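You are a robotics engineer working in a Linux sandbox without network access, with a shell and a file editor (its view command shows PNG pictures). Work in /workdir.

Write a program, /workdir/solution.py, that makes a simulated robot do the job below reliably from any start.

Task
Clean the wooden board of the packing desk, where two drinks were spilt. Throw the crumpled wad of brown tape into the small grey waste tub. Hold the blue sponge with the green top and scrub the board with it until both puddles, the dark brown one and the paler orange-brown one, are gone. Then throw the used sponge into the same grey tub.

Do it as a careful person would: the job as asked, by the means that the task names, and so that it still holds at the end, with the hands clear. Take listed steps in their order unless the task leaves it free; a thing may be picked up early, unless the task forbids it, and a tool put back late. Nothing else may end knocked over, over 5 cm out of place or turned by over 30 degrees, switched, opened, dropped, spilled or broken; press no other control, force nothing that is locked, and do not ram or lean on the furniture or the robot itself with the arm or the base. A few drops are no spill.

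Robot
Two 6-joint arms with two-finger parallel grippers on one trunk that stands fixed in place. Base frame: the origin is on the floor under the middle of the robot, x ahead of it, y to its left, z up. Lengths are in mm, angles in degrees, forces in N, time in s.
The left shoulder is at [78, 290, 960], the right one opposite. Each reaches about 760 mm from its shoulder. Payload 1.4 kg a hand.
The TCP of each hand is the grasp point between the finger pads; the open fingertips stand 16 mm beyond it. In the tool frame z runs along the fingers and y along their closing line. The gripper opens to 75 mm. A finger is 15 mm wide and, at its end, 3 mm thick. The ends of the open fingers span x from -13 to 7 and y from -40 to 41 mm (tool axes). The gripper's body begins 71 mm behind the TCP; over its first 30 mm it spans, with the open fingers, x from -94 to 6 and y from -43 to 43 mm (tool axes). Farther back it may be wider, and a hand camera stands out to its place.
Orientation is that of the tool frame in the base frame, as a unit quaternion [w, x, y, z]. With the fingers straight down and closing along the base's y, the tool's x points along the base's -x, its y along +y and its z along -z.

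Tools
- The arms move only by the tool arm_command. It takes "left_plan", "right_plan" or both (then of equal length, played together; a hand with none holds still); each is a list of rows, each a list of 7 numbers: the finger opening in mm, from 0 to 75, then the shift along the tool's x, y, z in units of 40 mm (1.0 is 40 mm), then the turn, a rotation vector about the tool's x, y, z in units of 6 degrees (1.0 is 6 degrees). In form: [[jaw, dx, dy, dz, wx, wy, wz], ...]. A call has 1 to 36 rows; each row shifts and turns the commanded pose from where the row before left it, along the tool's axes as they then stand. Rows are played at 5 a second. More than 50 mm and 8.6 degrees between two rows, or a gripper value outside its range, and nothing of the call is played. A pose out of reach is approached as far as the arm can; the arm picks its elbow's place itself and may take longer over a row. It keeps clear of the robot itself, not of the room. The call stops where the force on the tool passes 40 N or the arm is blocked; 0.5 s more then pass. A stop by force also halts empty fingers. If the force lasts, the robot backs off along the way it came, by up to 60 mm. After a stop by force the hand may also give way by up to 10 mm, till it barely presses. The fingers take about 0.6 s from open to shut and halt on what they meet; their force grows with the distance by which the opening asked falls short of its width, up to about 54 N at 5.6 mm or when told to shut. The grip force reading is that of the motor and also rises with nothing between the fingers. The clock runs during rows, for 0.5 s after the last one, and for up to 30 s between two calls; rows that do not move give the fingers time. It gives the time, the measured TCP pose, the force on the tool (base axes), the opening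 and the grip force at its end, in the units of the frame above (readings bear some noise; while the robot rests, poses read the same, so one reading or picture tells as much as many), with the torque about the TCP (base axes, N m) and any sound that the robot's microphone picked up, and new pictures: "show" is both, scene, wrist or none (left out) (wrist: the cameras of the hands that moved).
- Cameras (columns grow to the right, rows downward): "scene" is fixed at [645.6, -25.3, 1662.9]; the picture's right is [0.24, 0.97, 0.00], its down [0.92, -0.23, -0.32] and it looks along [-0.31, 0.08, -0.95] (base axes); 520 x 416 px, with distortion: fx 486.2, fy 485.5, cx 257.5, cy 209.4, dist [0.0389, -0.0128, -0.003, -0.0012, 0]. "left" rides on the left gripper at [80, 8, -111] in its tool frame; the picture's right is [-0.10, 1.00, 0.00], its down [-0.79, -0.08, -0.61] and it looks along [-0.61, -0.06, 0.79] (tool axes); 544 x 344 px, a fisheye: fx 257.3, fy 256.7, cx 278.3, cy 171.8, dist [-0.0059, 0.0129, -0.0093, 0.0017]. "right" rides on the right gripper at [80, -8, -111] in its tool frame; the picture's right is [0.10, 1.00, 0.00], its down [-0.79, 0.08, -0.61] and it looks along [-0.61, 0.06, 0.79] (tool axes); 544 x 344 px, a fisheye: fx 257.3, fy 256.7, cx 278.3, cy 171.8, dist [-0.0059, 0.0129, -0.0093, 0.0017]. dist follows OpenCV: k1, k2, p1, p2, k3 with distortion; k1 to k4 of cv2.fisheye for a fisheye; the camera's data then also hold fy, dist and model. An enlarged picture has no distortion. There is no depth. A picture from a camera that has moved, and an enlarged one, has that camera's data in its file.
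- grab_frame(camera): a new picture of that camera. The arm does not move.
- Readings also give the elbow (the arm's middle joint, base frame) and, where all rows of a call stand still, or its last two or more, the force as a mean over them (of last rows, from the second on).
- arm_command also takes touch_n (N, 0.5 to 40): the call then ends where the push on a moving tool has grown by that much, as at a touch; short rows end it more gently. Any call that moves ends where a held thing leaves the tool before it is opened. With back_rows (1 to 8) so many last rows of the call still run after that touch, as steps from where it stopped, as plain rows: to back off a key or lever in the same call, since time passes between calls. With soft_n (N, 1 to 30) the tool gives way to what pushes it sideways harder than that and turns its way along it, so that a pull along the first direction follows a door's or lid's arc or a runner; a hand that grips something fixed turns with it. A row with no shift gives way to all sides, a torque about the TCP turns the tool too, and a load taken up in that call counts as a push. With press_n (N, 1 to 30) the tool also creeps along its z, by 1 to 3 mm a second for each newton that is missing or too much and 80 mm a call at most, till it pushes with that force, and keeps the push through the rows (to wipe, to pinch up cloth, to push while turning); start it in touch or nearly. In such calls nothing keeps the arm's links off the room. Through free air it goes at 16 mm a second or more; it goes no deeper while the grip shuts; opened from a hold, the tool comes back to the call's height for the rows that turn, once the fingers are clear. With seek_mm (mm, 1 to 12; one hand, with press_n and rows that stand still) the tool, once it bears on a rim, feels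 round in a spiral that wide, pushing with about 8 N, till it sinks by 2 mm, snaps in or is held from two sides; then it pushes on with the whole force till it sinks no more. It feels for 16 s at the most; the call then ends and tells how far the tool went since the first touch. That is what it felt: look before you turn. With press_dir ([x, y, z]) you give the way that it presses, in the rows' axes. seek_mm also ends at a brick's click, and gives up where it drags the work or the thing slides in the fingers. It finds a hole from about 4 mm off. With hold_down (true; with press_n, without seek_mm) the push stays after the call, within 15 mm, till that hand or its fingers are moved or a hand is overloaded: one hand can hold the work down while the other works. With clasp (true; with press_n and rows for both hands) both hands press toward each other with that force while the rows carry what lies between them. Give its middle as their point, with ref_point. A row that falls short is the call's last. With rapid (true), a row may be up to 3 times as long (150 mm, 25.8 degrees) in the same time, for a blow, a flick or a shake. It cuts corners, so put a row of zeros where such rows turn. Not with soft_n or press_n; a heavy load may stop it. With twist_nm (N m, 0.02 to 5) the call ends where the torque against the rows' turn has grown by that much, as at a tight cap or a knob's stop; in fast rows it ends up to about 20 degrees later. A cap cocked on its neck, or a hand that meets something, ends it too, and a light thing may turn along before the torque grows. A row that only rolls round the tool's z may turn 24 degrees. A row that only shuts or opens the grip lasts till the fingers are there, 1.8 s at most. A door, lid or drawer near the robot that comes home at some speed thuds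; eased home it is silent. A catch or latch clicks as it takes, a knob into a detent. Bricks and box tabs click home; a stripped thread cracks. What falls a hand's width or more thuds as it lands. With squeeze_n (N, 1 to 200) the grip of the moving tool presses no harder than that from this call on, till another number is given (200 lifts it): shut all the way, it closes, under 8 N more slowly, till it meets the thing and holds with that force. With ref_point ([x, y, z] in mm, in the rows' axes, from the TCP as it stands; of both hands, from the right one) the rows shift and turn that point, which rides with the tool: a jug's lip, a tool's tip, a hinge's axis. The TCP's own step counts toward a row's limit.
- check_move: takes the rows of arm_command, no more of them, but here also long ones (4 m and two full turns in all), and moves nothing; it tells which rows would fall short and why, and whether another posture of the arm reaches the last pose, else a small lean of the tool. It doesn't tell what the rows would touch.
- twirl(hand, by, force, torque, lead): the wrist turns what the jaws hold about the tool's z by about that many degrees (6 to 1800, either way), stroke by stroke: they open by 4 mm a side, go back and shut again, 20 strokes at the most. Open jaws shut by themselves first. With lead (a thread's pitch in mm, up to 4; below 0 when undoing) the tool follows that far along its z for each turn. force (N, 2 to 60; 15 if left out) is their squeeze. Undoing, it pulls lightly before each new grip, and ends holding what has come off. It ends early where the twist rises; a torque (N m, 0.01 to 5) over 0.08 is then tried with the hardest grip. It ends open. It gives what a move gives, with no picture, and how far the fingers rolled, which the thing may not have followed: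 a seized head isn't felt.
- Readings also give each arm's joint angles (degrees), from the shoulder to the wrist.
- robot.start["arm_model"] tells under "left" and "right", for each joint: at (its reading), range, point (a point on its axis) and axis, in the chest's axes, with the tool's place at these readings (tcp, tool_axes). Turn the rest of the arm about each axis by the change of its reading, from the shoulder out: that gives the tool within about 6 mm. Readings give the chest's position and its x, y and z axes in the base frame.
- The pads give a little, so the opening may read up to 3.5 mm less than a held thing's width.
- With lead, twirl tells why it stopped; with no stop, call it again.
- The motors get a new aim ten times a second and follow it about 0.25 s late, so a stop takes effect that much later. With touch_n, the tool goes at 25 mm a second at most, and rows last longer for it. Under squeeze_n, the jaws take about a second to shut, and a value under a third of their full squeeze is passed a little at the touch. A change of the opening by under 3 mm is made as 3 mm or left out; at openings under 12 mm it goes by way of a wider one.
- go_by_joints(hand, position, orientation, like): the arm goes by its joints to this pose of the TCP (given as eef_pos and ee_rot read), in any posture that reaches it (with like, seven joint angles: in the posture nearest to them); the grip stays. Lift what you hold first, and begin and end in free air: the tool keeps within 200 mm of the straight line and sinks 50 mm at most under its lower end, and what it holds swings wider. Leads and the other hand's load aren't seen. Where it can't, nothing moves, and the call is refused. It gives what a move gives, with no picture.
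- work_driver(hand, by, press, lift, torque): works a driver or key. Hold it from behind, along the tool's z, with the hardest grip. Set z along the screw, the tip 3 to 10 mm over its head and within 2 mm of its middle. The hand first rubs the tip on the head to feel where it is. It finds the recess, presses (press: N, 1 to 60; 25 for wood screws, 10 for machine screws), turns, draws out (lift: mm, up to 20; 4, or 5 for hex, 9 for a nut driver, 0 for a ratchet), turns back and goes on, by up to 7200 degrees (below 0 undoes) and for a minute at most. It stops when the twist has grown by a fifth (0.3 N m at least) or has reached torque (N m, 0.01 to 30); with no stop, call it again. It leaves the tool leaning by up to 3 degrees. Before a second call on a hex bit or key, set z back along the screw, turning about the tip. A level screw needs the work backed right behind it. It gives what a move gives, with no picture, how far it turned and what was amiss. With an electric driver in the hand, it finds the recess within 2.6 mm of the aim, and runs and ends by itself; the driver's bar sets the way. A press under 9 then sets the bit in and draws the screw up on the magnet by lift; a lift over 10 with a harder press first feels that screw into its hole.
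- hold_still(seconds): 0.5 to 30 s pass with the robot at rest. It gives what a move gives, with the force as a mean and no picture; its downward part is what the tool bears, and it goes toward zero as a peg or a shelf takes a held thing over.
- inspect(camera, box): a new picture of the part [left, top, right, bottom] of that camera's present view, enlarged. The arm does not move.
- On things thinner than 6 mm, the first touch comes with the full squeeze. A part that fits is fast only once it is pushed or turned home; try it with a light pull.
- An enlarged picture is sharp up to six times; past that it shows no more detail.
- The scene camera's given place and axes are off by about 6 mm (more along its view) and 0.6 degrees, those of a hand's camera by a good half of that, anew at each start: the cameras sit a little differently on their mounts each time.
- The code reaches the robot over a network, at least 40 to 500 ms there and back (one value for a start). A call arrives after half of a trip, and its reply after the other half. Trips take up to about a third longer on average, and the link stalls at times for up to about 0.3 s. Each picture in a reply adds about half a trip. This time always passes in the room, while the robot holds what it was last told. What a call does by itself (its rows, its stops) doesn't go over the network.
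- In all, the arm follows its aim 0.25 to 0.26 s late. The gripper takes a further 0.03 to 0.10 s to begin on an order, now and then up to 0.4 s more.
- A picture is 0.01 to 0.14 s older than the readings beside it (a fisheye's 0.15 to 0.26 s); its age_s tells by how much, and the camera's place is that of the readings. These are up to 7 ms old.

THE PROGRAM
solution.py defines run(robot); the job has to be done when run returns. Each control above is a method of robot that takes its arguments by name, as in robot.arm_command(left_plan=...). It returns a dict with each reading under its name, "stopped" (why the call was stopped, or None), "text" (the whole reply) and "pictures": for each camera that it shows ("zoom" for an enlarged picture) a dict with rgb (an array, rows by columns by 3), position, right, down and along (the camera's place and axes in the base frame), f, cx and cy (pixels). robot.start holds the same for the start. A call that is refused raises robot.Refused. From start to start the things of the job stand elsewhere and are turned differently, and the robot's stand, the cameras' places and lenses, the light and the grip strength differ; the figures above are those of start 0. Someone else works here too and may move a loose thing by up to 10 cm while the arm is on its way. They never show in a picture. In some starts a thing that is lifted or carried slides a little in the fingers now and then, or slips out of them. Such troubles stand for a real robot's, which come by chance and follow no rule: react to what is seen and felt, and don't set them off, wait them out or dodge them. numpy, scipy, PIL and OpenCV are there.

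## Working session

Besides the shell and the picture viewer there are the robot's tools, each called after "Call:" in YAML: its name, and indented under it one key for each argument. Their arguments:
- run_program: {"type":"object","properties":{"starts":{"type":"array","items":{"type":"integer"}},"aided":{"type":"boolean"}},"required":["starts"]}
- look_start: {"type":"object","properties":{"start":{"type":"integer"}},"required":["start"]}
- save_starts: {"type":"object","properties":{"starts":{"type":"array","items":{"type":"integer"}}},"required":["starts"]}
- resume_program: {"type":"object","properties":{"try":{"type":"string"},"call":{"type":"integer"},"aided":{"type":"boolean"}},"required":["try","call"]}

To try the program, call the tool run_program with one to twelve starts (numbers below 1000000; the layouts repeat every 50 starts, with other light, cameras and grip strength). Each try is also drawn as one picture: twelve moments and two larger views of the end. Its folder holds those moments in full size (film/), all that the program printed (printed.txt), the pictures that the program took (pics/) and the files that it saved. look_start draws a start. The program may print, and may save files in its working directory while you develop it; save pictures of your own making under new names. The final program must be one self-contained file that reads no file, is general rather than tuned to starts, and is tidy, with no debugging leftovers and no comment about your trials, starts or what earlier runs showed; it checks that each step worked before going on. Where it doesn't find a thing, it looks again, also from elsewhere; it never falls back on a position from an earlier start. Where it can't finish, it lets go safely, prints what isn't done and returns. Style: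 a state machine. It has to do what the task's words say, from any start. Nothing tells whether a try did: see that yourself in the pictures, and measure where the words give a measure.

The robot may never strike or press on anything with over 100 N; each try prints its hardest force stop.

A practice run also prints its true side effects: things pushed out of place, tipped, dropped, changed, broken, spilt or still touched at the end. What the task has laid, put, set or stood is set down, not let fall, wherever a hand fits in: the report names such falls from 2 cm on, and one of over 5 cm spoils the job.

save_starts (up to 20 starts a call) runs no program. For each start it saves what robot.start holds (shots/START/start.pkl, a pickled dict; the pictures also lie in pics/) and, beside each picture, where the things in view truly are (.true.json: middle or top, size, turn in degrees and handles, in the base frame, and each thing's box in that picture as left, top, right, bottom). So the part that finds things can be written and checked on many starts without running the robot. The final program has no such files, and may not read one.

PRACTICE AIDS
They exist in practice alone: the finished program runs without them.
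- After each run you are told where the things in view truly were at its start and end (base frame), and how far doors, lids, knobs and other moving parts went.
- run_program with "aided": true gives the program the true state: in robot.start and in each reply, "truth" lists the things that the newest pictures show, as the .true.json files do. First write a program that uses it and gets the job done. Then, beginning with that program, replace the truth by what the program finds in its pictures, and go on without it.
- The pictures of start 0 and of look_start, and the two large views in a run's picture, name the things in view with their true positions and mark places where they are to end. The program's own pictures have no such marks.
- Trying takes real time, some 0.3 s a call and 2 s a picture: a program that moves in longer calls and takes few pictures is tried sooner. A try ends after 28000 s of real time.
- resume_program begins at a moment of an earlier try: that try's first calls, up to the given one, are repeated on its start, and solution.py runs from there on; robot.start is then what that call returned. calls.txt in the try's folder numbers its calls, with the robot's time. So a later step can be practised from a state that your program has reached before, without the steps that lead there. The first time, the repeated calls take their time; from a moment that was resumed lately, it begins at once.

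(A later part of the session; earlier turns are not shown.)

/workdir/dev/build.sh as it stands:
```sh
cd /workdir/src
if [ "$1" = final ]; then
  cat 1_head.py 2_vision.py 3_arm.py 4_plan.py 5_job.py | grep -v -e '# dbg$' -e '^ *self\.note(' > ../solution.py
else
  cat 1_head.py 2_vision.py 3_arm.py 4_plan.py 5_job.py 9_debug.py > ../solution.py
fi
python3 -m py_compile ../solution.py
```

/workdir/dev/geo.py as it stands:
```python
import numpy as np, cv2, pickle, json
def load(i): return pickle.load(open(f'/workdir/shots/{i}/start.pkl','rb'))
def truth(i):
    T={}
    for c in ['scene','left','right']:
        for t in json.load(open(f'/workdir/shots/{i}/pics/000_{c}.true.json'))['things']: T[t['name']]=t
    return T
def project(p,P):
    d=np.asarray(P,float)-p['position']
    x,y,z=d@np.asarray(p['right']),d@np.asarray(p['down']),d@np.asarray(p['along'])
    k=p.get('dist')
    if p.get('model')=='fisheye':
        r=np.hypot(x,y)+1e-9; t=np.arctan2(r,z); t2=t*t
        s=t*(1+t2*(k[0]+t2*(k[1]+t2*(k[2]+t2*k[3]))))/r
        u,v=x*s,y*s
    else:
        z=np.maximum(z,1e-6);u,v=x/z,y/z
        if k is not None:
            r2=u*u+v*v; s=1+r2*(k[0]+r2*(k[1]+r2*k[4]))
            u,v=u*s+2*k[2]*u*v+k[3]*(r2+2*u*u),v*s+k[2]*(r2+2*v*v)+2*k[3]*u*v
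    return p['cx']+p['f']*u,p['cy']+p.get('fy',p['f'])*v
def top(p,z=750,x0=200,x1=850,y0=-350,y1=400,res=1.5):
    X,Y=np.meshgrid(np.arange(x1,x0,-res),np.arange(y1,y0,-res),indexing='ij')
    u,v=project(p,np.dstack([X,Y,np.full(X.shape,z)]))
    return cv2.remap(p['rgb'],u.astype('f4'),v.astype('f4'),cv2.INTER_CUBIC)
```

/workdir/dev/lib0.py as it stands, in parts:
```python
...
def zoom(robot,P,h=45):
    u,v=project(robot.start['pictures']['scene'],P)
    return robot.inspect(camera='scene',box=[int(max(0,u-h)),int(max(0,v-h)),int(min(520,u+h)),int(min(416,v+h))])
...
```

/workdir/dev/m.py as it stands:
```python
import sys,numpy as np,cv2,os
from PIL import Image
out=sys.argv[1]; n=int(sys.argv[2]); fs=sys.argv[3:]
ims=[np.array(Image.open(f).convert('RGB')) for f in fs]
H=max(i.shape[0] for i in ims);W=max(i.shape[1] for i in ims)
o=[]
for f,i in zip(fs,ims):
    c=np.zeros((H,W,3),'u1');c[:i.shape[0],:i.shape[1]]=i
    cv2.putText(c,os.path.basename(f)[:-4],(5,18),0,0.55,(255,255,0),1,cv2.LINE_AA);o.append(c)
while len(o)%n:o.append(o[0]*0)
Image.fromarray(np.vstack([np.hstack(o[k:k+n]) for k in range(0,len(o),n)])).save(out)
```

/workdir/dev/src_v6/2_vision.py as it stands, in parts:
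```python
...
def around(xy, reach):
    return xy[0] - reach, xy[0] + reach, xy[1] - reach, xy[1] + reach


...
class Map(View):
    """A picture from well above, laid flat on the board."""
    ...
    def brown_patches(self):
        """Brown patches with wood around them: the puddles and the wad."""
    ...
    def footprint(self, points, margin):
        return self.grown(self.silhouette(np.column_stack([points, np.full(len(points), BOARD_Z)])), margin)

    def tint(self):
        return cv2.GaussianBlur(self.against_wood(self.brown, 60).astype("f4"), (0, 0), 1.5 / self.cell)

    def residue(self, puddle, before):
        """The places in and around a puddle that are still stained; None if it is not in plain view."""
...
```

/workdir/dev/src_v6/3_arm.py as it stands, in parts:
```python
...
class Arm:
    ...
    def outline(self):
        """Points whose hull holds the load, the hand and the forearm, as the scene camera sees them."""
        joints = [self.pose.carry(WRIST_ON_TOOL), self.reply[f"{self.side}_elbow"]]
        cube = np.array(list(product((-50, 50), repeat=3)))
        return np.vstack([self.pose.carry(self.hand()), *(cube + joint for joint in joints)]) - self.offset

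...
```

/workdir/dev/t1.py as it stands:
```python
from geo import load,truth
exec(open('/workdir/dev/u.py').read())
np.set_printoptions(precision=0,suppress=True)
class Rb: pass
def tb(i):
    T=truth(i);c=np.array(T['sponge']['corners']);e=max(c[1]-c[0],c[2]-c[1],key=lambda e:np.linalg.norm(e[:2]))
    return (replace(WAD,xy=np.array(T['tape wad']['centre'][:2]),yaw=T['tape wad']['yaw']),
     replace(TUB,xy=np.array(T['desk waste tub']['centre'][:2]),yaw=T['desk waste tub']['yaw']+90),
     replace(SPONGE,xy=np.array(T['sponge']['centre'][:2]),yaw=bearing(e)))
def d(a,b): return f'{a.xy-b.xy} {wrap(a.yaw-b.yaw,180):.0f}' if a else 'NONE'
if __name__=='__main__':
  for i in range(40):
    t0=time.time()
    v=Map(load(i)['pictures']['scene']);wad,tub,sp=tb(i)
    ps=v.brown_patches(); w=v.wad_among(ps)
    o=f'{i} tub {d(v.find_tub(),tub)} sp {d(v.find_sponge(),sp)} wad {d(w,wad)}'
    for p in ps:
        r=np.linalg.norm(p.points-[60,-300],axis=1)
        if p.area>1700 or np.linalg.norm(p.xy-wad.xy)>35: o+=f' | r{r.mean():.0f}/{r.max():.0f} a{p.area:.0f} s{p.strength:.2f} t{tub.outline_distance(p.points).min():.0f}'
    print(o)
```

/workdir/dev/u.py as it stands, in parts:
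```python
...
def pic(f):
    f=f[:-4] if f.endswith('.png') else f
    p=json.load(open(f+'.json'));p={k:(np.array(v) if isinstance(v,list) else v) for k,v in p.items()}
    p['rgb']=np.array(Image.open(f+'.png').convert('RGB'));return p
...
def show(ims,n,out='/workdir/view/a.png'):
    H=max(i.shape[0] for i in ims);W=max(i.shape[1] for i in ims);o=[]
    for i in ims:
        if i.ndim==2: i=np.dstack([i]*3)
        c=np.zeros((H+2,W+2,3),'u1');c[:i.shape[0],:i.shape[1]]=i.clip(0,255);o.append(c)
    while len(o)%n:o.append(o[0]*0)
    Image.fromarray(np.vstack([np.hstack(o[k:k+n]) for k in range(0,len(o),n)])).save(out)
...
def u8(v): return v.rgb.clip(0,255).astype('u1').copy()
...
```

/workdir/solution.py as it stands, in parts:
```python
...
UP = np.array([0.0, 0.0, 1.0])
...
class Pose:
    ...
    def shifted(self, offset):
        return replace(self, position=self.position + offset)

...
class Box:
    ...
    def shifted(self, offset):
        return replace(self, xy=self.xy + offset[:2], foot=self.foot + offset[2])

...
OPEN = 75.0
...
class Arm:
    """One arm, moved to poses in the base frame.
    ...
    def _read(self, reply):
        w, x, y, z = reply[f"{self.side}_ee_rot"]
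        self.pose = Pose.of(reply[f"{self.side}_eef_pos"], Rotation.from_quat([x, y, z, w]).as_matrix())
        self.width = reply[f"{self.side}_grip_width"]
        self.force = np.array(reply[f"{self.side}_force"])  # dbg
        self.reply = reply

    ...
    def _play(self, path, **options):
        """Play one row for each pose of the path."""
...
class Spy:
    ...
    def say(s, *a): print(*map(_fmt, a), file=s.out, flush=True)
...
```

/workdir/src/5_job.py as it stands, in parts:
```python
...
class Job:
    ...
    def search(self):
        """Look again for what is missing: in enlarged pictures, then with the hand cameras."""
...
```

View /workdir/view/a.png

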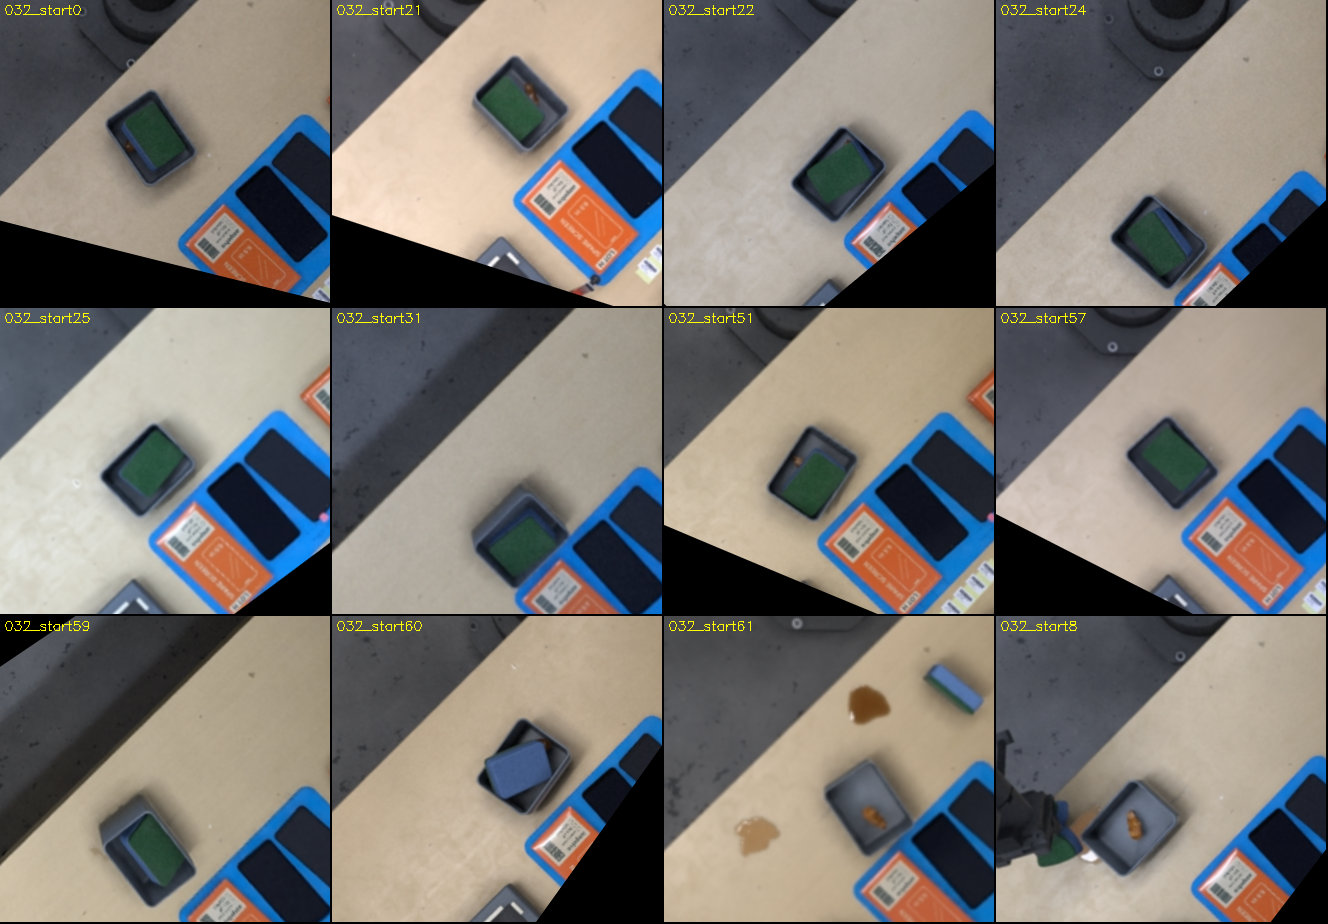

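```bash
cd /workdir && grep -A9 -m1 '^#36' runs/032_start61/log.txt | cut -c1-200; grep -e 'sponge seen' -e felt -e 'down |' -e gripped  runs/032_start24/log.txt | cut -c1-220 | sed -n '4,8p'; ls runs/032_start61/pics | grep left.png | head -5; python3 dev/m.py view/a.png 3 $(ls runs/032_start61/pics/*left.png | sed -n '2,4p') $(ls runs/032_start24/pics/*left.png | sed -n '2,4p')
```

```text
#36 t67 p10 sponge seen <Box([507.4 212. ] yaw -78 foot 782.2) m0.25 l3.9> |l [509.7 218.3 827.2] [-78.5  25.5   3.6] w74.9 F[-0.2  0.5  1.8] T:sponge[504. 210. 766.]
   td [506.8 217.  790.5] 9.88 8.48 [-1.1  0.7  3.4]
   td [504.2 216.8 784.2] 10.18 8.48 [-1.1  0.   4.6]
   td [505.3 216.1 775.3] 7.58 8.48 [-0.3  0.3  2.2]
   td [507.6 216.1 770.8] 11.98 8.48 [-2.1  0.   5.2]
   td [507.5 216.  770.4] 16.08 8.48 [-2.3  0.4  7.6]
#45 t76 p10 felt -7.59 Pose([504.1 216.4 790. ] [-77.9  25.    3.6]) |l [507.5 216.  770.4] [-77.9  25.6   4. ] w74.9 F[-2.3  0.4  7.6] T:sponge[494. 207. 783.]
#48 t80 p10 down |l [507.8 216.2 781.5] [-77.9  25.6   4.1] w74.9 F[-0.3  0.3  1.6] T:sponge[493. 207. 783.]
#50 t85 p11 gripped |l [508.  217.2 780.2] [-77.7  25.4   4.3] w25.5 F[-2.8  0.   2.3] T:sponge[508. 210. 782.]
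   td [401.4 208.3 793.5] 4.43 4.73 [-0.1 -0.2  1.5]
#37 t74 p10 sponge seen <Box([591.  125.9] yaw 86 foot 778.8) m0.26 l2.8> |l [592.2 133.3 830.8] [-94.3  31.9  13.7] w75.0 F[1.5 0.7 0.9] T:sponge[591. 122. 766.]
#42 t80 p10 felt -5.44 Pose([590.3 130.  792.2] [-94.4  32.   13.3]) |l [592.1 130.6 774.8] [-94.3  32.1  13.9] w75.0 F[-2.6  0.6  5.5] T:sponge[591. 122. 766.]
#46 t86 p10 down |l [591.8 130.2 787.6] [-94.4  32.   13.9] w75.0 F[0.9 0.  3.1] T:sponge[589. 122. 767.]
#48 t93 p11 gripped |l [590.3 127.7 785.7] [-94.4  32.7  13.6] w18.6 F[0.2 1.1 3.4] T:sponge[598. 119. 768.]
#67 t131 p16 sponge seen <Box([394.8 196. ] yaw 52 foot 786.7) m0.32 l1.3> |r [365.8 150.5 868.8] [49.1 45.2 -0.2] w74.7 F[-2.7 -4.4  0.1] T:sponge[406. 190. 766.]
000_left.png
042_left.png
044_left.png
060_left.png
110_left.png
```

View /workdir/view/a.png

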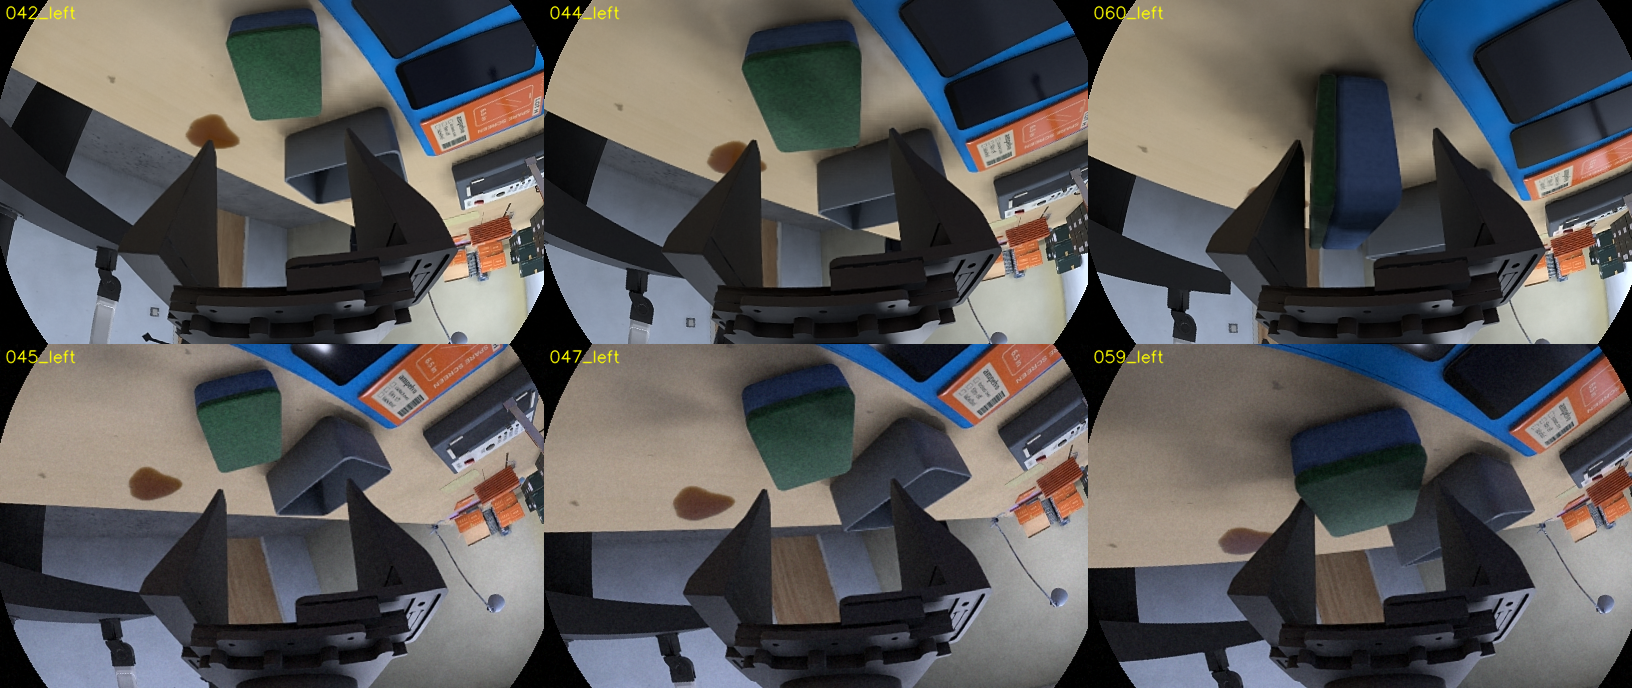

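```bash
cd /workdir && cat > dev/t14.py <<'EOF'
import re,glob,sys,numpy as np
def nums(s): return np.array([float(x) for x in re.findall(r'-?[\d.]+',s)])
def parse(l):
    m=re.search(r'\|([lr]) \[(.*?)\] \[(.*?)\] w([\d.]+)',l); t=re.search(r'T:sponge\[(.*?)\]',l)
    return m[1],nums(m[2]),nums(m[3]),float(m[4]),nums(t[1]) if t else None
rows=[]
for d in sorted(glob.glob('/workdir/runs/*')):
    if not int(sys.argv[1])<=int(d.split('/')[-1][:3])<=int(sys.argv[2]): continue
    try: L=open(d+'/log.txt').read().split('\n')
    except: continue
    seen=felt=down=None
    for k,l in enumerate(L):
        if 'sponge seen' in l: seen=l; ks=k
        if ' felt ' in l and 'Pose' in l: felt=l
        if ' down |' in l: down=l
        if ' gripped' in l and seen and felt:
            s,f,dn,g=parse(seen),parse(felt),parse(down),parse(l)
            if s[4] is None or g[4] is None: continue
            h=np.radians(g[2][0]);a=np.array([-np.sin(h),np.cos(h)])
            plan=nums(re.search(r'Pose\(\[(.*?)\]',felt)[1])
            td=[nums(re.search(r'td \[(.*?)\]',x)[1]) for x in L[ks:k] if x.startswith('   td')]
            # where the sponge is (in readings) once centred by the grip
            err=((g[1][:2]-g[4][:2])+s[4][:2]-plan[:2])@a
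            rows.append((d.split('/')[-1],g[0],g[2],err,(td[0][:2]-plan[:2])@a,(f[1][:2]-plan[:2])@a,(f[4][:2]-s[4][:2])@a,g[3],re.search(r' l([\d.]+)>',seen)[1],g[2][2]))
            seen=felt=None
for side in 'lr':
    R=[r for r in rows if r[1]==side]
    e=np.array([r[3] for r in R]);t=np.array([r[4] for r in R]);f=np.array([r[5] for r in R])
    print(side,len(R),'sponge-plan',e.mean().round(1),e.std().round(1),'td0-plan',t.mean().round(1),t.std().round(1),'felt-plan',f.mean().round(1),f.std().round(1),'net',(e-t).mean().round(1),(e-t).std().round(1))
    for r in R:
        if abs(r[3]-r[4])>4.5 or side=='l': print('  ',r[0],r[2],'e %.1f td %.1f felt %.1f pushed %.1f w%.0f lean %s'%r[3:9])
EOF
python3 dev/t14.py 26 32
```

```text
l 33 sponge-plan -1.0 1.3 td0-plan 0.6 1.0 felt-plan 0.4 1.2 net -1.5 1.7
   026_start0 [-17.8  25.5   0.5] e -1.2 td 0.7 felt 0.7 pushed 0.0 w34 lean 0.5
   026_start31 [-50.4  25.8   1.9] e -1.1 td 0.7 felt 0.5 pushed 0.0 w34 lean 2.7
   026_start37 [-67.2  25.2  -0.6] e -0.4 td 1.5 felt 1.4 pushed 0.0 w34 lean 1.4
   026_start8 [-7.7 25.9 -0.6] e -1.3 td -1.0 felt -1.1 pushed 0.0 w33 lean 3.9
   027_start10 [86.5 24.9 -2.5] e -0.6 td -0.7 felt -2.1 pushed 0.0 w34 lean 4.0
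   027_start11 [-77.7  25.5   4.3] e -0.5 td 1.5 felt 1.1 pushed 0.0 w35 lean 3.6
   027_start13 [-44.9  25.4  -0.7] e -0.8 td 0.7 felt 1.3 pushed 0.0 w34 lean 3.1
   027_start14 [-67.5  25.2   3.3] e -1.8 td 1.7 felt 1.2 pushed 0.0 w36 lean 2.9
   027_start15 [-27.8  25.5  -0.5] e -0.4 td 0.6 felt 0.9 pushed 0.0 w35 lean 2.4
   027_start35 [-61.2  25.4  -0.8] e -0.2 td 1.3 felt 1.1 pushed 0.0 w34 lean 1.6
   027_start37 [-67.1  25.5  -0.7] e -0.4 td -0.4 felt -0.9 pushed 0.0 w34 lean 1.2
   027_start9 [-80.2  25.5   0.6] e 0.5 td 2.2 felt 1.5 pushed 0.0 w31 lean 1.0
   028_start16 [-80.5  25.4  -1.6] e -0.1 td 1.6 felt 2.3 pushed 0.0 w34 lean 3.0
   028_start20 [-50.5  25.9   0.6] e -0.6 td 0.2 felt 0.1 pushed 0.0 w34 lean 3.5
   028_start27 [-19.9  25.9  -1. ] e -2.5 td -0.0 felt -0.3 pushed 0.0 w34 lean 2.1
   028_start29 [70.6 25.1 -2.7] e 0.4 td -0.8 felt -1.6 pushed 0.0 w34 lean 3.5
   028_start30 [-43.6  25.8  -0.1] e -0.5 td 1.2 felt 0.5 pushed 0.0 w34 lean 0.4
   028_start32 [-27.3  25.6   0.5] e -1.9 td 0.2 felt 0.7 pushed 0.0 w34 lean 0.8
   028_start33 [-41.1  25.7  -0. ] e -1.4 td 0.1 felt 0.7 pushed 0.0 w33 lean 5.0
   030_start38 [-62.8  25.4  -1.5] e 0.8 td 1.1 felt 1.3 pushed 0.0 w32 lean 3.1
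   030_start50 [-18.1  25.6   0.2] e -0.1 td -0.8 felt -0.7 pushed 0.0 w36 lean 0.7
   030_start52 [-21.   25.9  -1.5] e -2.9 td 0.7 felt 0.3 pushed 0.0 w33 lean 2.0
   030_start53 [-58.5  25.4   1.7] e -0.1 td 0.9 felt 0.6 pushed 0.0 w33 lean 1.5
   030_start54 [-40.5  25.8   1.9] e -1.6 td -0.1 felt -0.2 pushed 0.0 w36 lean 3.2
   030_start58 [-7.4 26.  -0.9] e -0.4 td 1.3 felt 1.2 pushed 0.0 w33 lean 4.1
   032_start0 [-18.   25.4   0.8] e -1.7 td 0.4 felt -0.7 pushed 0.0 w36 lean 1.0
   032_start24 [-94.4  32.7  13.6] e -7.0 td 1.9 felt 1.7 pushed 0.0 w19 lean 2.8
   032_start25 [-56.   25.5  -0.6] e -1.7 td 0.1 felt 0.3 pushed 0.0 w33 lean 6.2
   032_start31 [-49.9  25.7   1.5] e -1.2 td -0.4 felt 0.3 pushed 0.0 w35 lean 2.8
   032_start59 [-81.6  40.8  -0.7] e -0.5 td 0.4 felt 0.4 pushed 0.0 w32 lean 2.0
   032_start60 [86.4 17.8 -2.9] e -0.5 td -1.3 felt -2.3 pushed 0.0 w35 lean 4.5
   032_start61 [-77.7  25.4   4.3] e 0.1 td 2.8 felt 3.2 pushed -10.4 w26 lean 3.9
   032_start8 [-8.2 26.1 -1.4] e -0.6 td 0.4 felt 0.3 pushed 0.0 w34 lean 3.2
r 55 sponge-plan 0.9 1.1 td0-plan 0.4 0.9 felt-plan 0.6 1.2 net 0.5 1.3
```

```bash
cd /workdir && sed -n '33,46p' runs/032_start61/calls.txt | cut -c1-330; python3 - <<'EOF'
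import json,glob
T=json.load(open(glob.glob('/workdir/shots/11/pics/000_scene.true.json')[0]))
T=T if isinstance(T,list) else T.get('things') or T
for t in T:
    if t['name'] in('sponge','desk waste tub'): print(t)
EOF
```

```text
33 63.3 s arm_command
34 64.2 s arm_command
35 66.2 s arm_command
36 67.0 s arm_command
37 68.0 s arm_command
38 68.9 s arm_command
39 69.8 s arm_command
40 71.0 s arm_command
41 71.9 s arm_command
42 72.8 s arm_command
43 73.6 s arm_command
44 74.7 s arm_command
45 75.5 s arm_command
46 77.9 s arm_command
{'name': 'desk waste tub', 'centre': [595.0, 90.0, 780.0], 'size': [100.0, 130.0, 60.0], 'yaw': -55.0, 'tilt': 0, 'foot_top_z': [750.0, 810.0], 'box': [253, 169, 307, 241]}
{'name': 'sponge', 'centre': [504.0, 210.0, 766.0], 'corners': [[525.0, 260.0, 753.0], [466.0, 248.0, 767.0], [484.0, 160.0, 779.0], [542.0, 172.0, 753.0]], 'top_z': 782.0, 'box': [179, 181, 233, 230]}
```

```bash
cd /workdir && sh dev/build.sh && cat >> solution.py <<'EOF'

def run(robot):
    r = Spy(robot); a = Arm.__new__(Arm); a.robot, a.side = r, 'left'; a._read(robot.start); a.aim = a.pose; a.opening = OPEN; a.load = None
    r.say(a.pose)
    for k in range(6):
        a._play([a.aim.shifted(-7 * UP * (k > 0))], show='wrist')
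        r.say(a.pose, a.force, r.truth['sponge']['centre'])
EOF
```

```text
(no output)
```

Call:
resume_program:
  try: "032_start61"
  call: 39
  aided: true

```text
start 61: the program ran to its end; ended at 75 s after 6 calls; force stops 0; side effects: none; picture: runs/033_start61/film.png
truly, at the start (base frame, mm): tape wad middle [512.0, -11.0, 760.0], turned 101.0 degrees; desk waste tub middle [595.0, 90.0, 780.0], turned -55.0 degrees; sponge middle [504.0, 210.0, 766.0]; near dust flap of the y-series carton middle [348.0, 454.0, 867.0], turned to 142.0 degrees (shut 0.0, open 150.0); y-series carton tuck flap middle [471.0, 488.0, 957.0], turned to 18.0 degrees (shut 4.0, open 90.0); y-series carton lid middle [472.0, 486.0, 904.0], turned to 100.0 degrees (shut 0.0, open 175.0); lot k pouch middle [528.0, 420.0, 772.0]; lot k pouch middle [527.0, 420.0, 763.0]; lot k pouch middle [525.0, 418.0, 754.0]; tuck-top y-series carton middle [431.0, 531.0, 801.0], turned -47.0 degrees; protective film middle [632.0, 314.0, 756.0], its own corners [[551.0, 275.0, 756.0], [604.0, 229.0, 756.0], [707.0, 348.0, 756.0], [655.0, 394.0, 756.0]], 100% lying open; filmed phone screen middle [629.0, 311.0, 754.0], turned -41.0 degrees
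truly, at the end (base frame, mm): tape wad middle [619.0, 105.0, 764.0], turned 49.0 degrees; desk waste tub middle [595.0, 90.0, 780.0], turned -55.0 degrees; sponge middle [504.0, 210.0, 766.0]; filmed phone screen middle [629.0, 311.0, 754.0], turned -41.0 degrees; protective film middle [632.0, 314.0, 756.0], its own corners [[551.0, 275.0, 756.0], [604.0, 229.0, 756.0], [707.0, 348.0, 756.0], [655.0, 394.0, 756.0]], 100% lying open; bare phone screen middle [691.0, 246.0, 754.0], turned -48.0 degrees; lot k pouch middle [525.0, 418.0, 754.0]; silicone work mat middle [703.0, 251.0, 751.0], turned -44.0 degrees; lot k pouch middle [527.0, 420.0, 763.0]; lot k pouch middle [528.0, 420.0, 772.0]; lot h pouch middle [770.0, 179.0, 756.0]; barcode label middle [790.0, 360.0, 751.0], turned -43.0 degrees; barcode label middle [812.0, 339.0, 751.0], turned -43.0 degrees; label backing card middle [826.0, 331.0, 750.0], turned -43.0 degrees; barcode label middle [834.0, 319.0, 751.0], turned -43.0 degrees; barcode label middle [856.0, 298.0, 751.0], turned -43.0 degrees
truly, parts that move: near dust flap of the y-series carton turns from 0 (shut) to 150 (open) degrees: 142 at the start, 142 to 142 on the way, 142 at the end; y-series carton tuck flap turns from 4 (shut) to 90 (open) degrees: 18 at the start, 18 to 18 on the way, 18 at the end; y-series carton lid turns from 0 (shut) to 175 (open) degrees: 100 at the start, 100 to 100 on the way, 100 at the end; far dust flap of the y-series carton turns from 0 (shut) to 150 (open) degrees: 142 at the start, 142 to 142 on the way, 142 at the end; contact bar turns from 0 (shut) to 110 (open) degrees: 110 at the start, 110 to 110 on the way, 110 at the end
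```

```bash
cd /workdir && cat runs/033_start61/log.txt; python3 - <<'EOF'
import glob
from PIL import Image
fs=sorted(glob.glob('/workdir/runs/033_start61/pics/*left.png'))[-6:]
W=Image.new('RGB',(3*520,2*520))
for k,f in enumerate(fs): W.paste(Image.open(f).crop((170,10,400,240)).resize((520,520),Image.BICUBIC).point(lambda v:int(255*(v/255)**.7)),(k%3*520,k//3*520))
W.save('/workdir/view/a.png')
EOF
```

```text
Pose([504.  217.2 813. ] [-78.1  25.1   3.6])
Pose([504.1 217.3 813.2] [-78.1  25.2   3.7]) [-3.5  0.1 -0.3] <504.00 210.00 766.00>
Pose([508.  217.2 811.8] [-78.1  25.5   4.4]) [-0.7  0.7  1.7] <504.00 210.00 766.00>
Pose([507.7 217.1 803.9] [-78.   25.4   4.4]) [ 0.2 -0.2  2.4] <504.00 210.00 766.00>
Pose([507.7 217.  797.5] [-78.   25.4   4.4]) [-2.6  0.2  1.7] <504.00 210.00 766.00>
Pose([507.6 217.2 790.3] [-78.1  25.4   4.2]) [-2.6 -0.6  1.8] <504.00 210.00 766.00>
Pose([507.8 217.2 783.4] [-78.1  25.4   4.2]) [0.3 0.4 1.9] <504.00 210.00 766.00>
```

View /workdir/view/a.png

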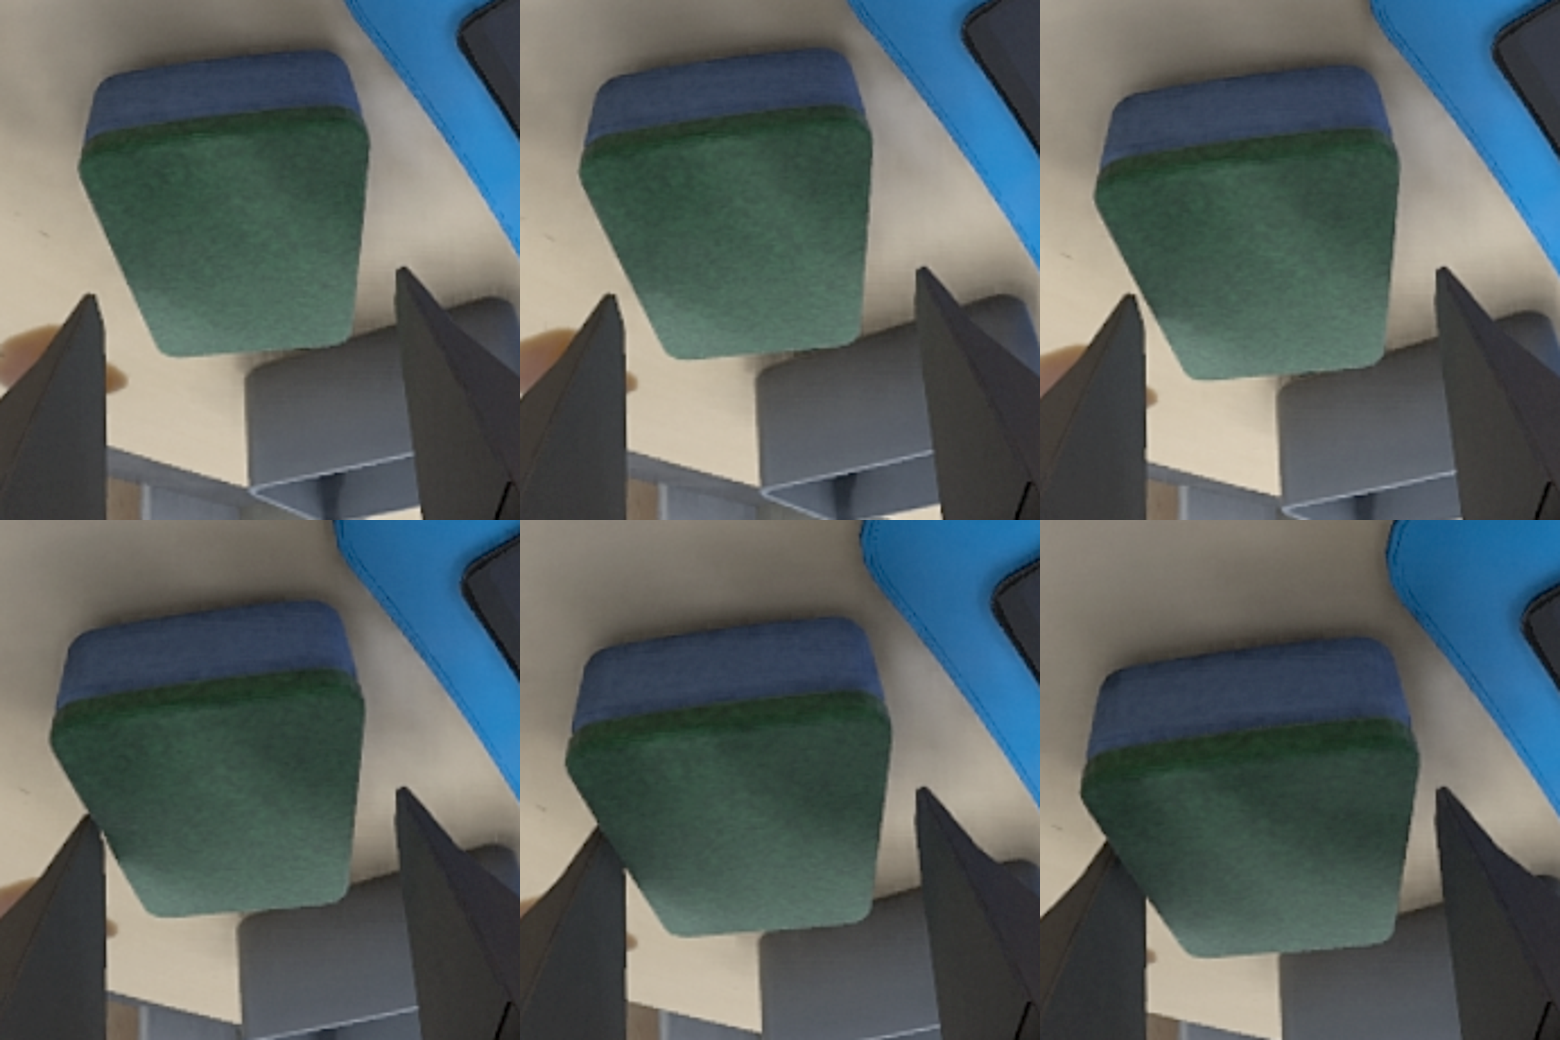

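```bash
cd /workdir && grep -v '^   td' runs/032_start60/log.txt | cut -c1-240 | sed -n '1,5p'; grep -v '^   td' runs/032_start60/log.txt | grep -A14 'STATE bin_sponge' | cut -c1-250 | head -12; ls runs/032_start59/pics | tail -8 | grep png; ls runs/032_start8/pics | grep -e scene.png -e zoom.png | head -9 | tr '\n' ' '; python3 dev/m.py view/a.png 4 $(ls runs/032_start59/pics/*zoom.png | tail -1) $(ls runs/032_start60/pics/*zoom.png | tail -4 | head -2) $(ls runs/032_start8/pics/*scene.png | sed -n 5p)
```

```text
#0 t0 p0 STATE survey 
#3 t7 p1 survey Box([540.7  54.8] yaw -38 foot 750.0) Box([462.8 186.9] yaw -90 foot 750.0) Box([471.4 -30.3] yaw 34 foot 750.0) <[ 576.8 -103. ]> |r [ 267.1 -438.7 1000. ] [-30.1  11.7  -0.3] w74.9 F[-2.1  2.3 -1.6]
#3 t7 p1 STATE search 
#15 t22 p11 search Box([540.7  54.8] yaw -38 foot 750.0) Box([462.8 186.9] yaw -90 foot 750.0) Box([471.4 -30.3] yaw 34 foot 750.0) <[583.6 -85.4] [359.9 105.2]> |r [ 269.4 -439.3  999.3] [-29.9  12.1  -0.3] w74.9 F[-2.9  3.8 -4.2]
#15 t22 p11 STATE take_wad 
#172 t377 p49 STATE bin_sponge 
#172 t377 p49 drop Pose([527.6  78.5 876.5] [-35.9  46.4  48. ]) |r [582.8 -83.2 880.2] [22.5 46.8 -0.3] w28.1 F[-4.6 -1.4 -0.4] T:sponge[595. -82. 858.]
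#176 t384 p51 load located [-2.6 12.2] [-8.   5.9 11.2] |r [529.3  79.7 880.8] [-35.5  46.6  47.9] w28.1 F[-5.4 -7.6  0.9] T:wad[538.  70. 764.] T:sponge[551.  73. 859.] T:tub[541.  75. 780.]
#179 t386 p53 load located [-0.9  0.9] [-10.6  18.1  11.2] |r [525.1  89.9 876.4] [-35.4  46.8  48. ] w28.1 F[-3.9 -5.5  1.6] T:wad[538.  70. 764.] T:sponge[548.  83. 854.] T:tub[541.  75. 780.]
#179 t386 p53 release Pose([524.1  91.6 876.5] [-35.9  46.4  48. ]) |r [525.1  89.9 876.4] [-35.4  46.8  48. ] w28.1 F[-3.9 -5.5  1.6] T:wad[538.  70. 764.] T:sponge[548.  83. 854.] T:tub[541.  75. 780.]
#182 t396 p53 let go |r [524.6  88.5 907.5] [-36.2  46.3  46.5] w0.0 F[ 1.4 -0.9 -3.1] T:wad[502.  90. 764.] T:sponge[544.  68. 796.] T:tub[542.  76. 780.]
#182 t396 p53 STATE survey 
#185 t400 p55 in tub True True |r [ 271.1 -438.8 1001.2] [-30.   12.3   0.1] w0.0 F[-2.   3.3 -3. ]
#185 t400 p55 survey Box([545.2  79.3] yaw -38 foot 750.0) None None <[583.6 -85.4] [359.9 105.2]> |r [ 271.1 -438.8 1001.2] [-30.   12.3   0.1] w0.0 F[-2.   3.3 -3. ]
#186 t400 p56 end 0 |r [ 271.1 -438.8 1001.2] [-30.   12.3   0.1] w0.0 F[-2.   3.3 -3. ] T:wad[502.  90. 764.] T:sponge[544.  68. 796.] T:tub[542.  76. 780.]
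#187 t400 p57 end 0 |r [ 271.1 -438.8 1001.2] [-30.   12.3   0.1] w0.0 F[-2.   3.3 -3. ] T:wad[502.  90. 764.] T:sponge[544.  68. 796.] T:tub[542.  76. 780.]
194_scene.png
195_zoom.png
196_zoom.png
197_zoom.png
000_scene.png 004_scene.png 037_scene.png 040_scene.png 045_scene.png 051_scene.png 052_zoom.png 059_scene.png 060_zoom.png 
```

View /workdir/view/a.png

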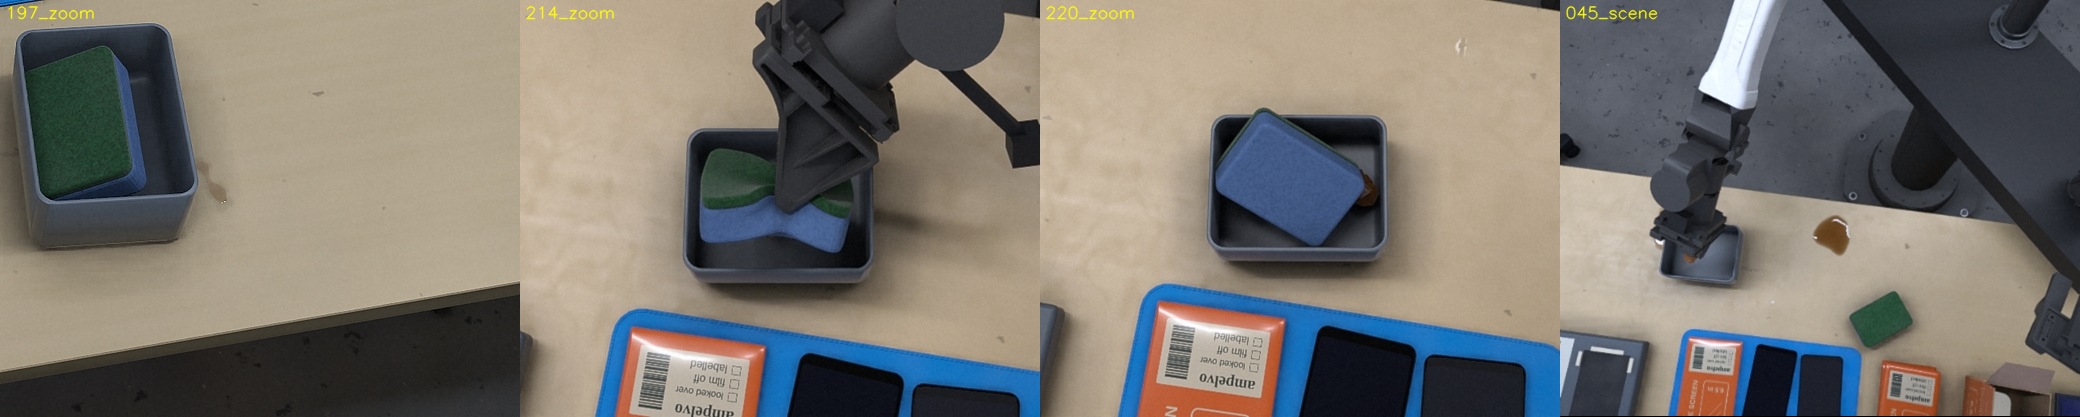

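```bash
cd /workdir && cat > dev/t15.py <<'EOF'
import re,glob,sys,numpy as np
def nums(s): return np.array([float(x) for x in re.findall(r'-?[\d.]+',s)])
rows=[]
for d in sorted(glob.glob('/workdir/runs/*')):
    if not int(sys.argv[1])<=int(d.split('/')[-1][:3])<=int(sys.argv[2]): continue
    try: L=open(d+'/log.txt').read()
    except: continue
    if 'STATE bin_sponge' not in L: continue
    yaw=re.findall(r'survey Box\(\[.*?\] yaw (-?\d+)',L)[-1]
    L=L[L.rindex('STATE bin_sponge'):]
    m=re.search(r'release Pose\(\[(.*?)\] \[(.*?)\]\).*T:sponge\[(.*?)\].*T:tub\[(.*?)\]',L); e=re.findall(r'T:sponge\[(.*?)\].*T:tub\[(.*?)\]',L)
    if not m or not e: continue
    a=nums(m[2]);y=np.radians(float(yaw));R=np.array([[np.cos(y),np.sin(y)],[-np.sin(y),np.cos(y)]])
    rows.append((abs(a[2]),d.split('/')[-1],a[1],(a[0]-float(yaw)+90)%180-90,*(R@(nums(m[3])-nums(m[4]))[:2]),nums(m[3])[2],*(R@(nums(e[-1][0])-nums(e[-1][1]))[:2]),nums(e[-1][0])[2]))
for r in sorted(rows):
    if r[0]>0 or r[-1]>783: print('roll %.0f %s tilt %.0f skew %.0f held %.0f %.0f z%.0f -> %.0f %.0f z%.0f'%r)
print(len(rows))
EOF
python3 dev/t15.py 26 32; cat > dev/t9.py <<'EOF'
from t1 import *
d='/workdir/runs/032_start59/pics/'
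zs=sorted(glob.glob(d+'*zoom.png'))
wc=Map(pic(d+'000_scene.png')).wood_colour
v=Map(pic(d+'000_scene.png')); P=[p.points for p in v.brown_patches() if p.area>1700]; pud=max(P,key=lambda p:p[:,0].mean())
def cl(f): return Map(dict(pic(f),wood_colour=wc),around(pud.mean(0),110),1.0)
V=[(f,cl(f)) for f in zs]; V=[(f,x) for f,x in V if x.seen.mean()>0.9]
print([f[-12:] for f,_ in V])
b=V[0][1]; ims=[]
for f,x in V[:1]+V[-3:]:
    r=x.residue(pud,b); im=u8(x); outline(im,x.footprint(pud,0),(255,0,0))
    if r is not None: outline(im,x.dbg[1],(0,255,0)); print(f[-12:],len(r),x.dbg[2])
    ims+= [cv2.resize(im,None,fx=2,fy=2)]
for f,x in V[:1]+V[-3:]: ims.append(cv2.resize((128+1000*(x.dbg[0] if hasattr(x,'dbg') else x.tint())).clip(0,255).astype('u1'),None,fx=2,fy=2))
show(ims,4)
EOF
cd dev; python3 t9.py
```

```text
roll 0 027_start7 tilt 46 skew -1 held -6 -2 z835 -> 4 12 z785
roll 12 026_start25 tilt 54 skew 3 held -1 -1 z844 -> -4 -11 z778
roll 12 027_start39 tilt 54 skew 2 held -3 -8 z856 -> 0 -6 z778
roll 12 028_start18 tilt 46 skew -5 held -1 1 z843 -> 3 4 z781
roll 12 028_start30 tilt 46 skew 4 held -3 -3 z846 -> 1 -7 z778
roll 12 028_start34 tilt 54 skew 3 held -1 -5 z849 -> 5 -8 z781
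roll 12 032_start25 tilt 46 skew 8 held -5 1 z844 -> -10 -4 z781
roll 12 032_start51 tilt 46 skew 1 held -5 0 z851 -> 9 11 z785
roll 24 026_start17 tilt 46 skew 0 held -3 2 z851 -> -6 5 z780
roll 24 027_start10 tilt 46 skew 0 held -4 0 z851 -> -9 6 z783
roll 24 027_start26 tilt 47 skew -0 held -5 -0 z850 -> -8 -7 z777
roll 24 028_start20 tilt 54 skew 3 held -3 -1 z859 -> 4 -9 z776
roll 24 028_start27 tilt 46 skew 2 held -4 -1 z846 -> 2 -6 z781
roll 24 030_start18 tilt 46 skew -1 held 2 -4 z848 -> 4 6 z778
roll 24 030_start38 tilt 46 skew 1 held -4 -1 z845 -> -4 -5 z781
roll 24 032_start24 tilt 54 skew -2 held 1 1 z853 -> 1 -0 z782
roll 36 026_start22 tilt 45 skew -1 held -2 7 z858 -> -9 -2 z779
roll 36 027_start12 tilt 46 skew 1 held -3 -4 z849 -> -4 10 z783
roll 36 032_start22 tilt 46 skew -0 held -3 2 z855 -> -5 -1 z783
roll 48 026_start31 tilt 46 skew 2 held 1 -11 z828 -> -6 0 z779
roll 48 026_start8 tilt 46 skew -0 held -2 6 z854 -> -7 4 z788
roll 48 027_start14 tilt 47 skew -0 held -2 1 z857 -> -1 2 z779
roll 48 027_start35 tilt 46 skew -2 held -2 1 z850 -> -5 -2 z777
roll 48 028_start16 tilt 46 skew -1 held -4 5 z854 -> -0 3 z781
roll 48 028_start19 tilt 47 skew 1 held -2 2 z858 -> -4 -1 z778
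roll 48 030_start36 tilt 45 skew -1 held 1 1 z858 -> -3 14 z781
roll 48 030_start54 tilt 46 skew -2 held -4 3 z857 -> 13 -25 z786
roll 48 030_start56 tilt 47 skew 2 held -4 0 z855 -> -4 -1 z778
roll 48 030_start58 tilt 46 skew 1 held -2 4 z855 -> -14 10 z780
roll 48 030_start67 tilt 46 skew 1 held 2 -1 z858 -> -5 -31 z786
roll 48 032_start31 tilt 46 skew -1 held -2 2 z853 -> 5 13 z780
roll 48 032_start60 tilt 46 skew 2 held 1 11 z854 -> 7 -5 z796
52
['090_zoom.png', '137_zoom.png', '159_zoom.png', '163_zoom.png', '185_zoom.png', '197_zoom.png']
090_zoom.png 2906 0.0021512809
185_zoom.png 0 0.0034485757
197_zoom.png 0 0.0030863816
```

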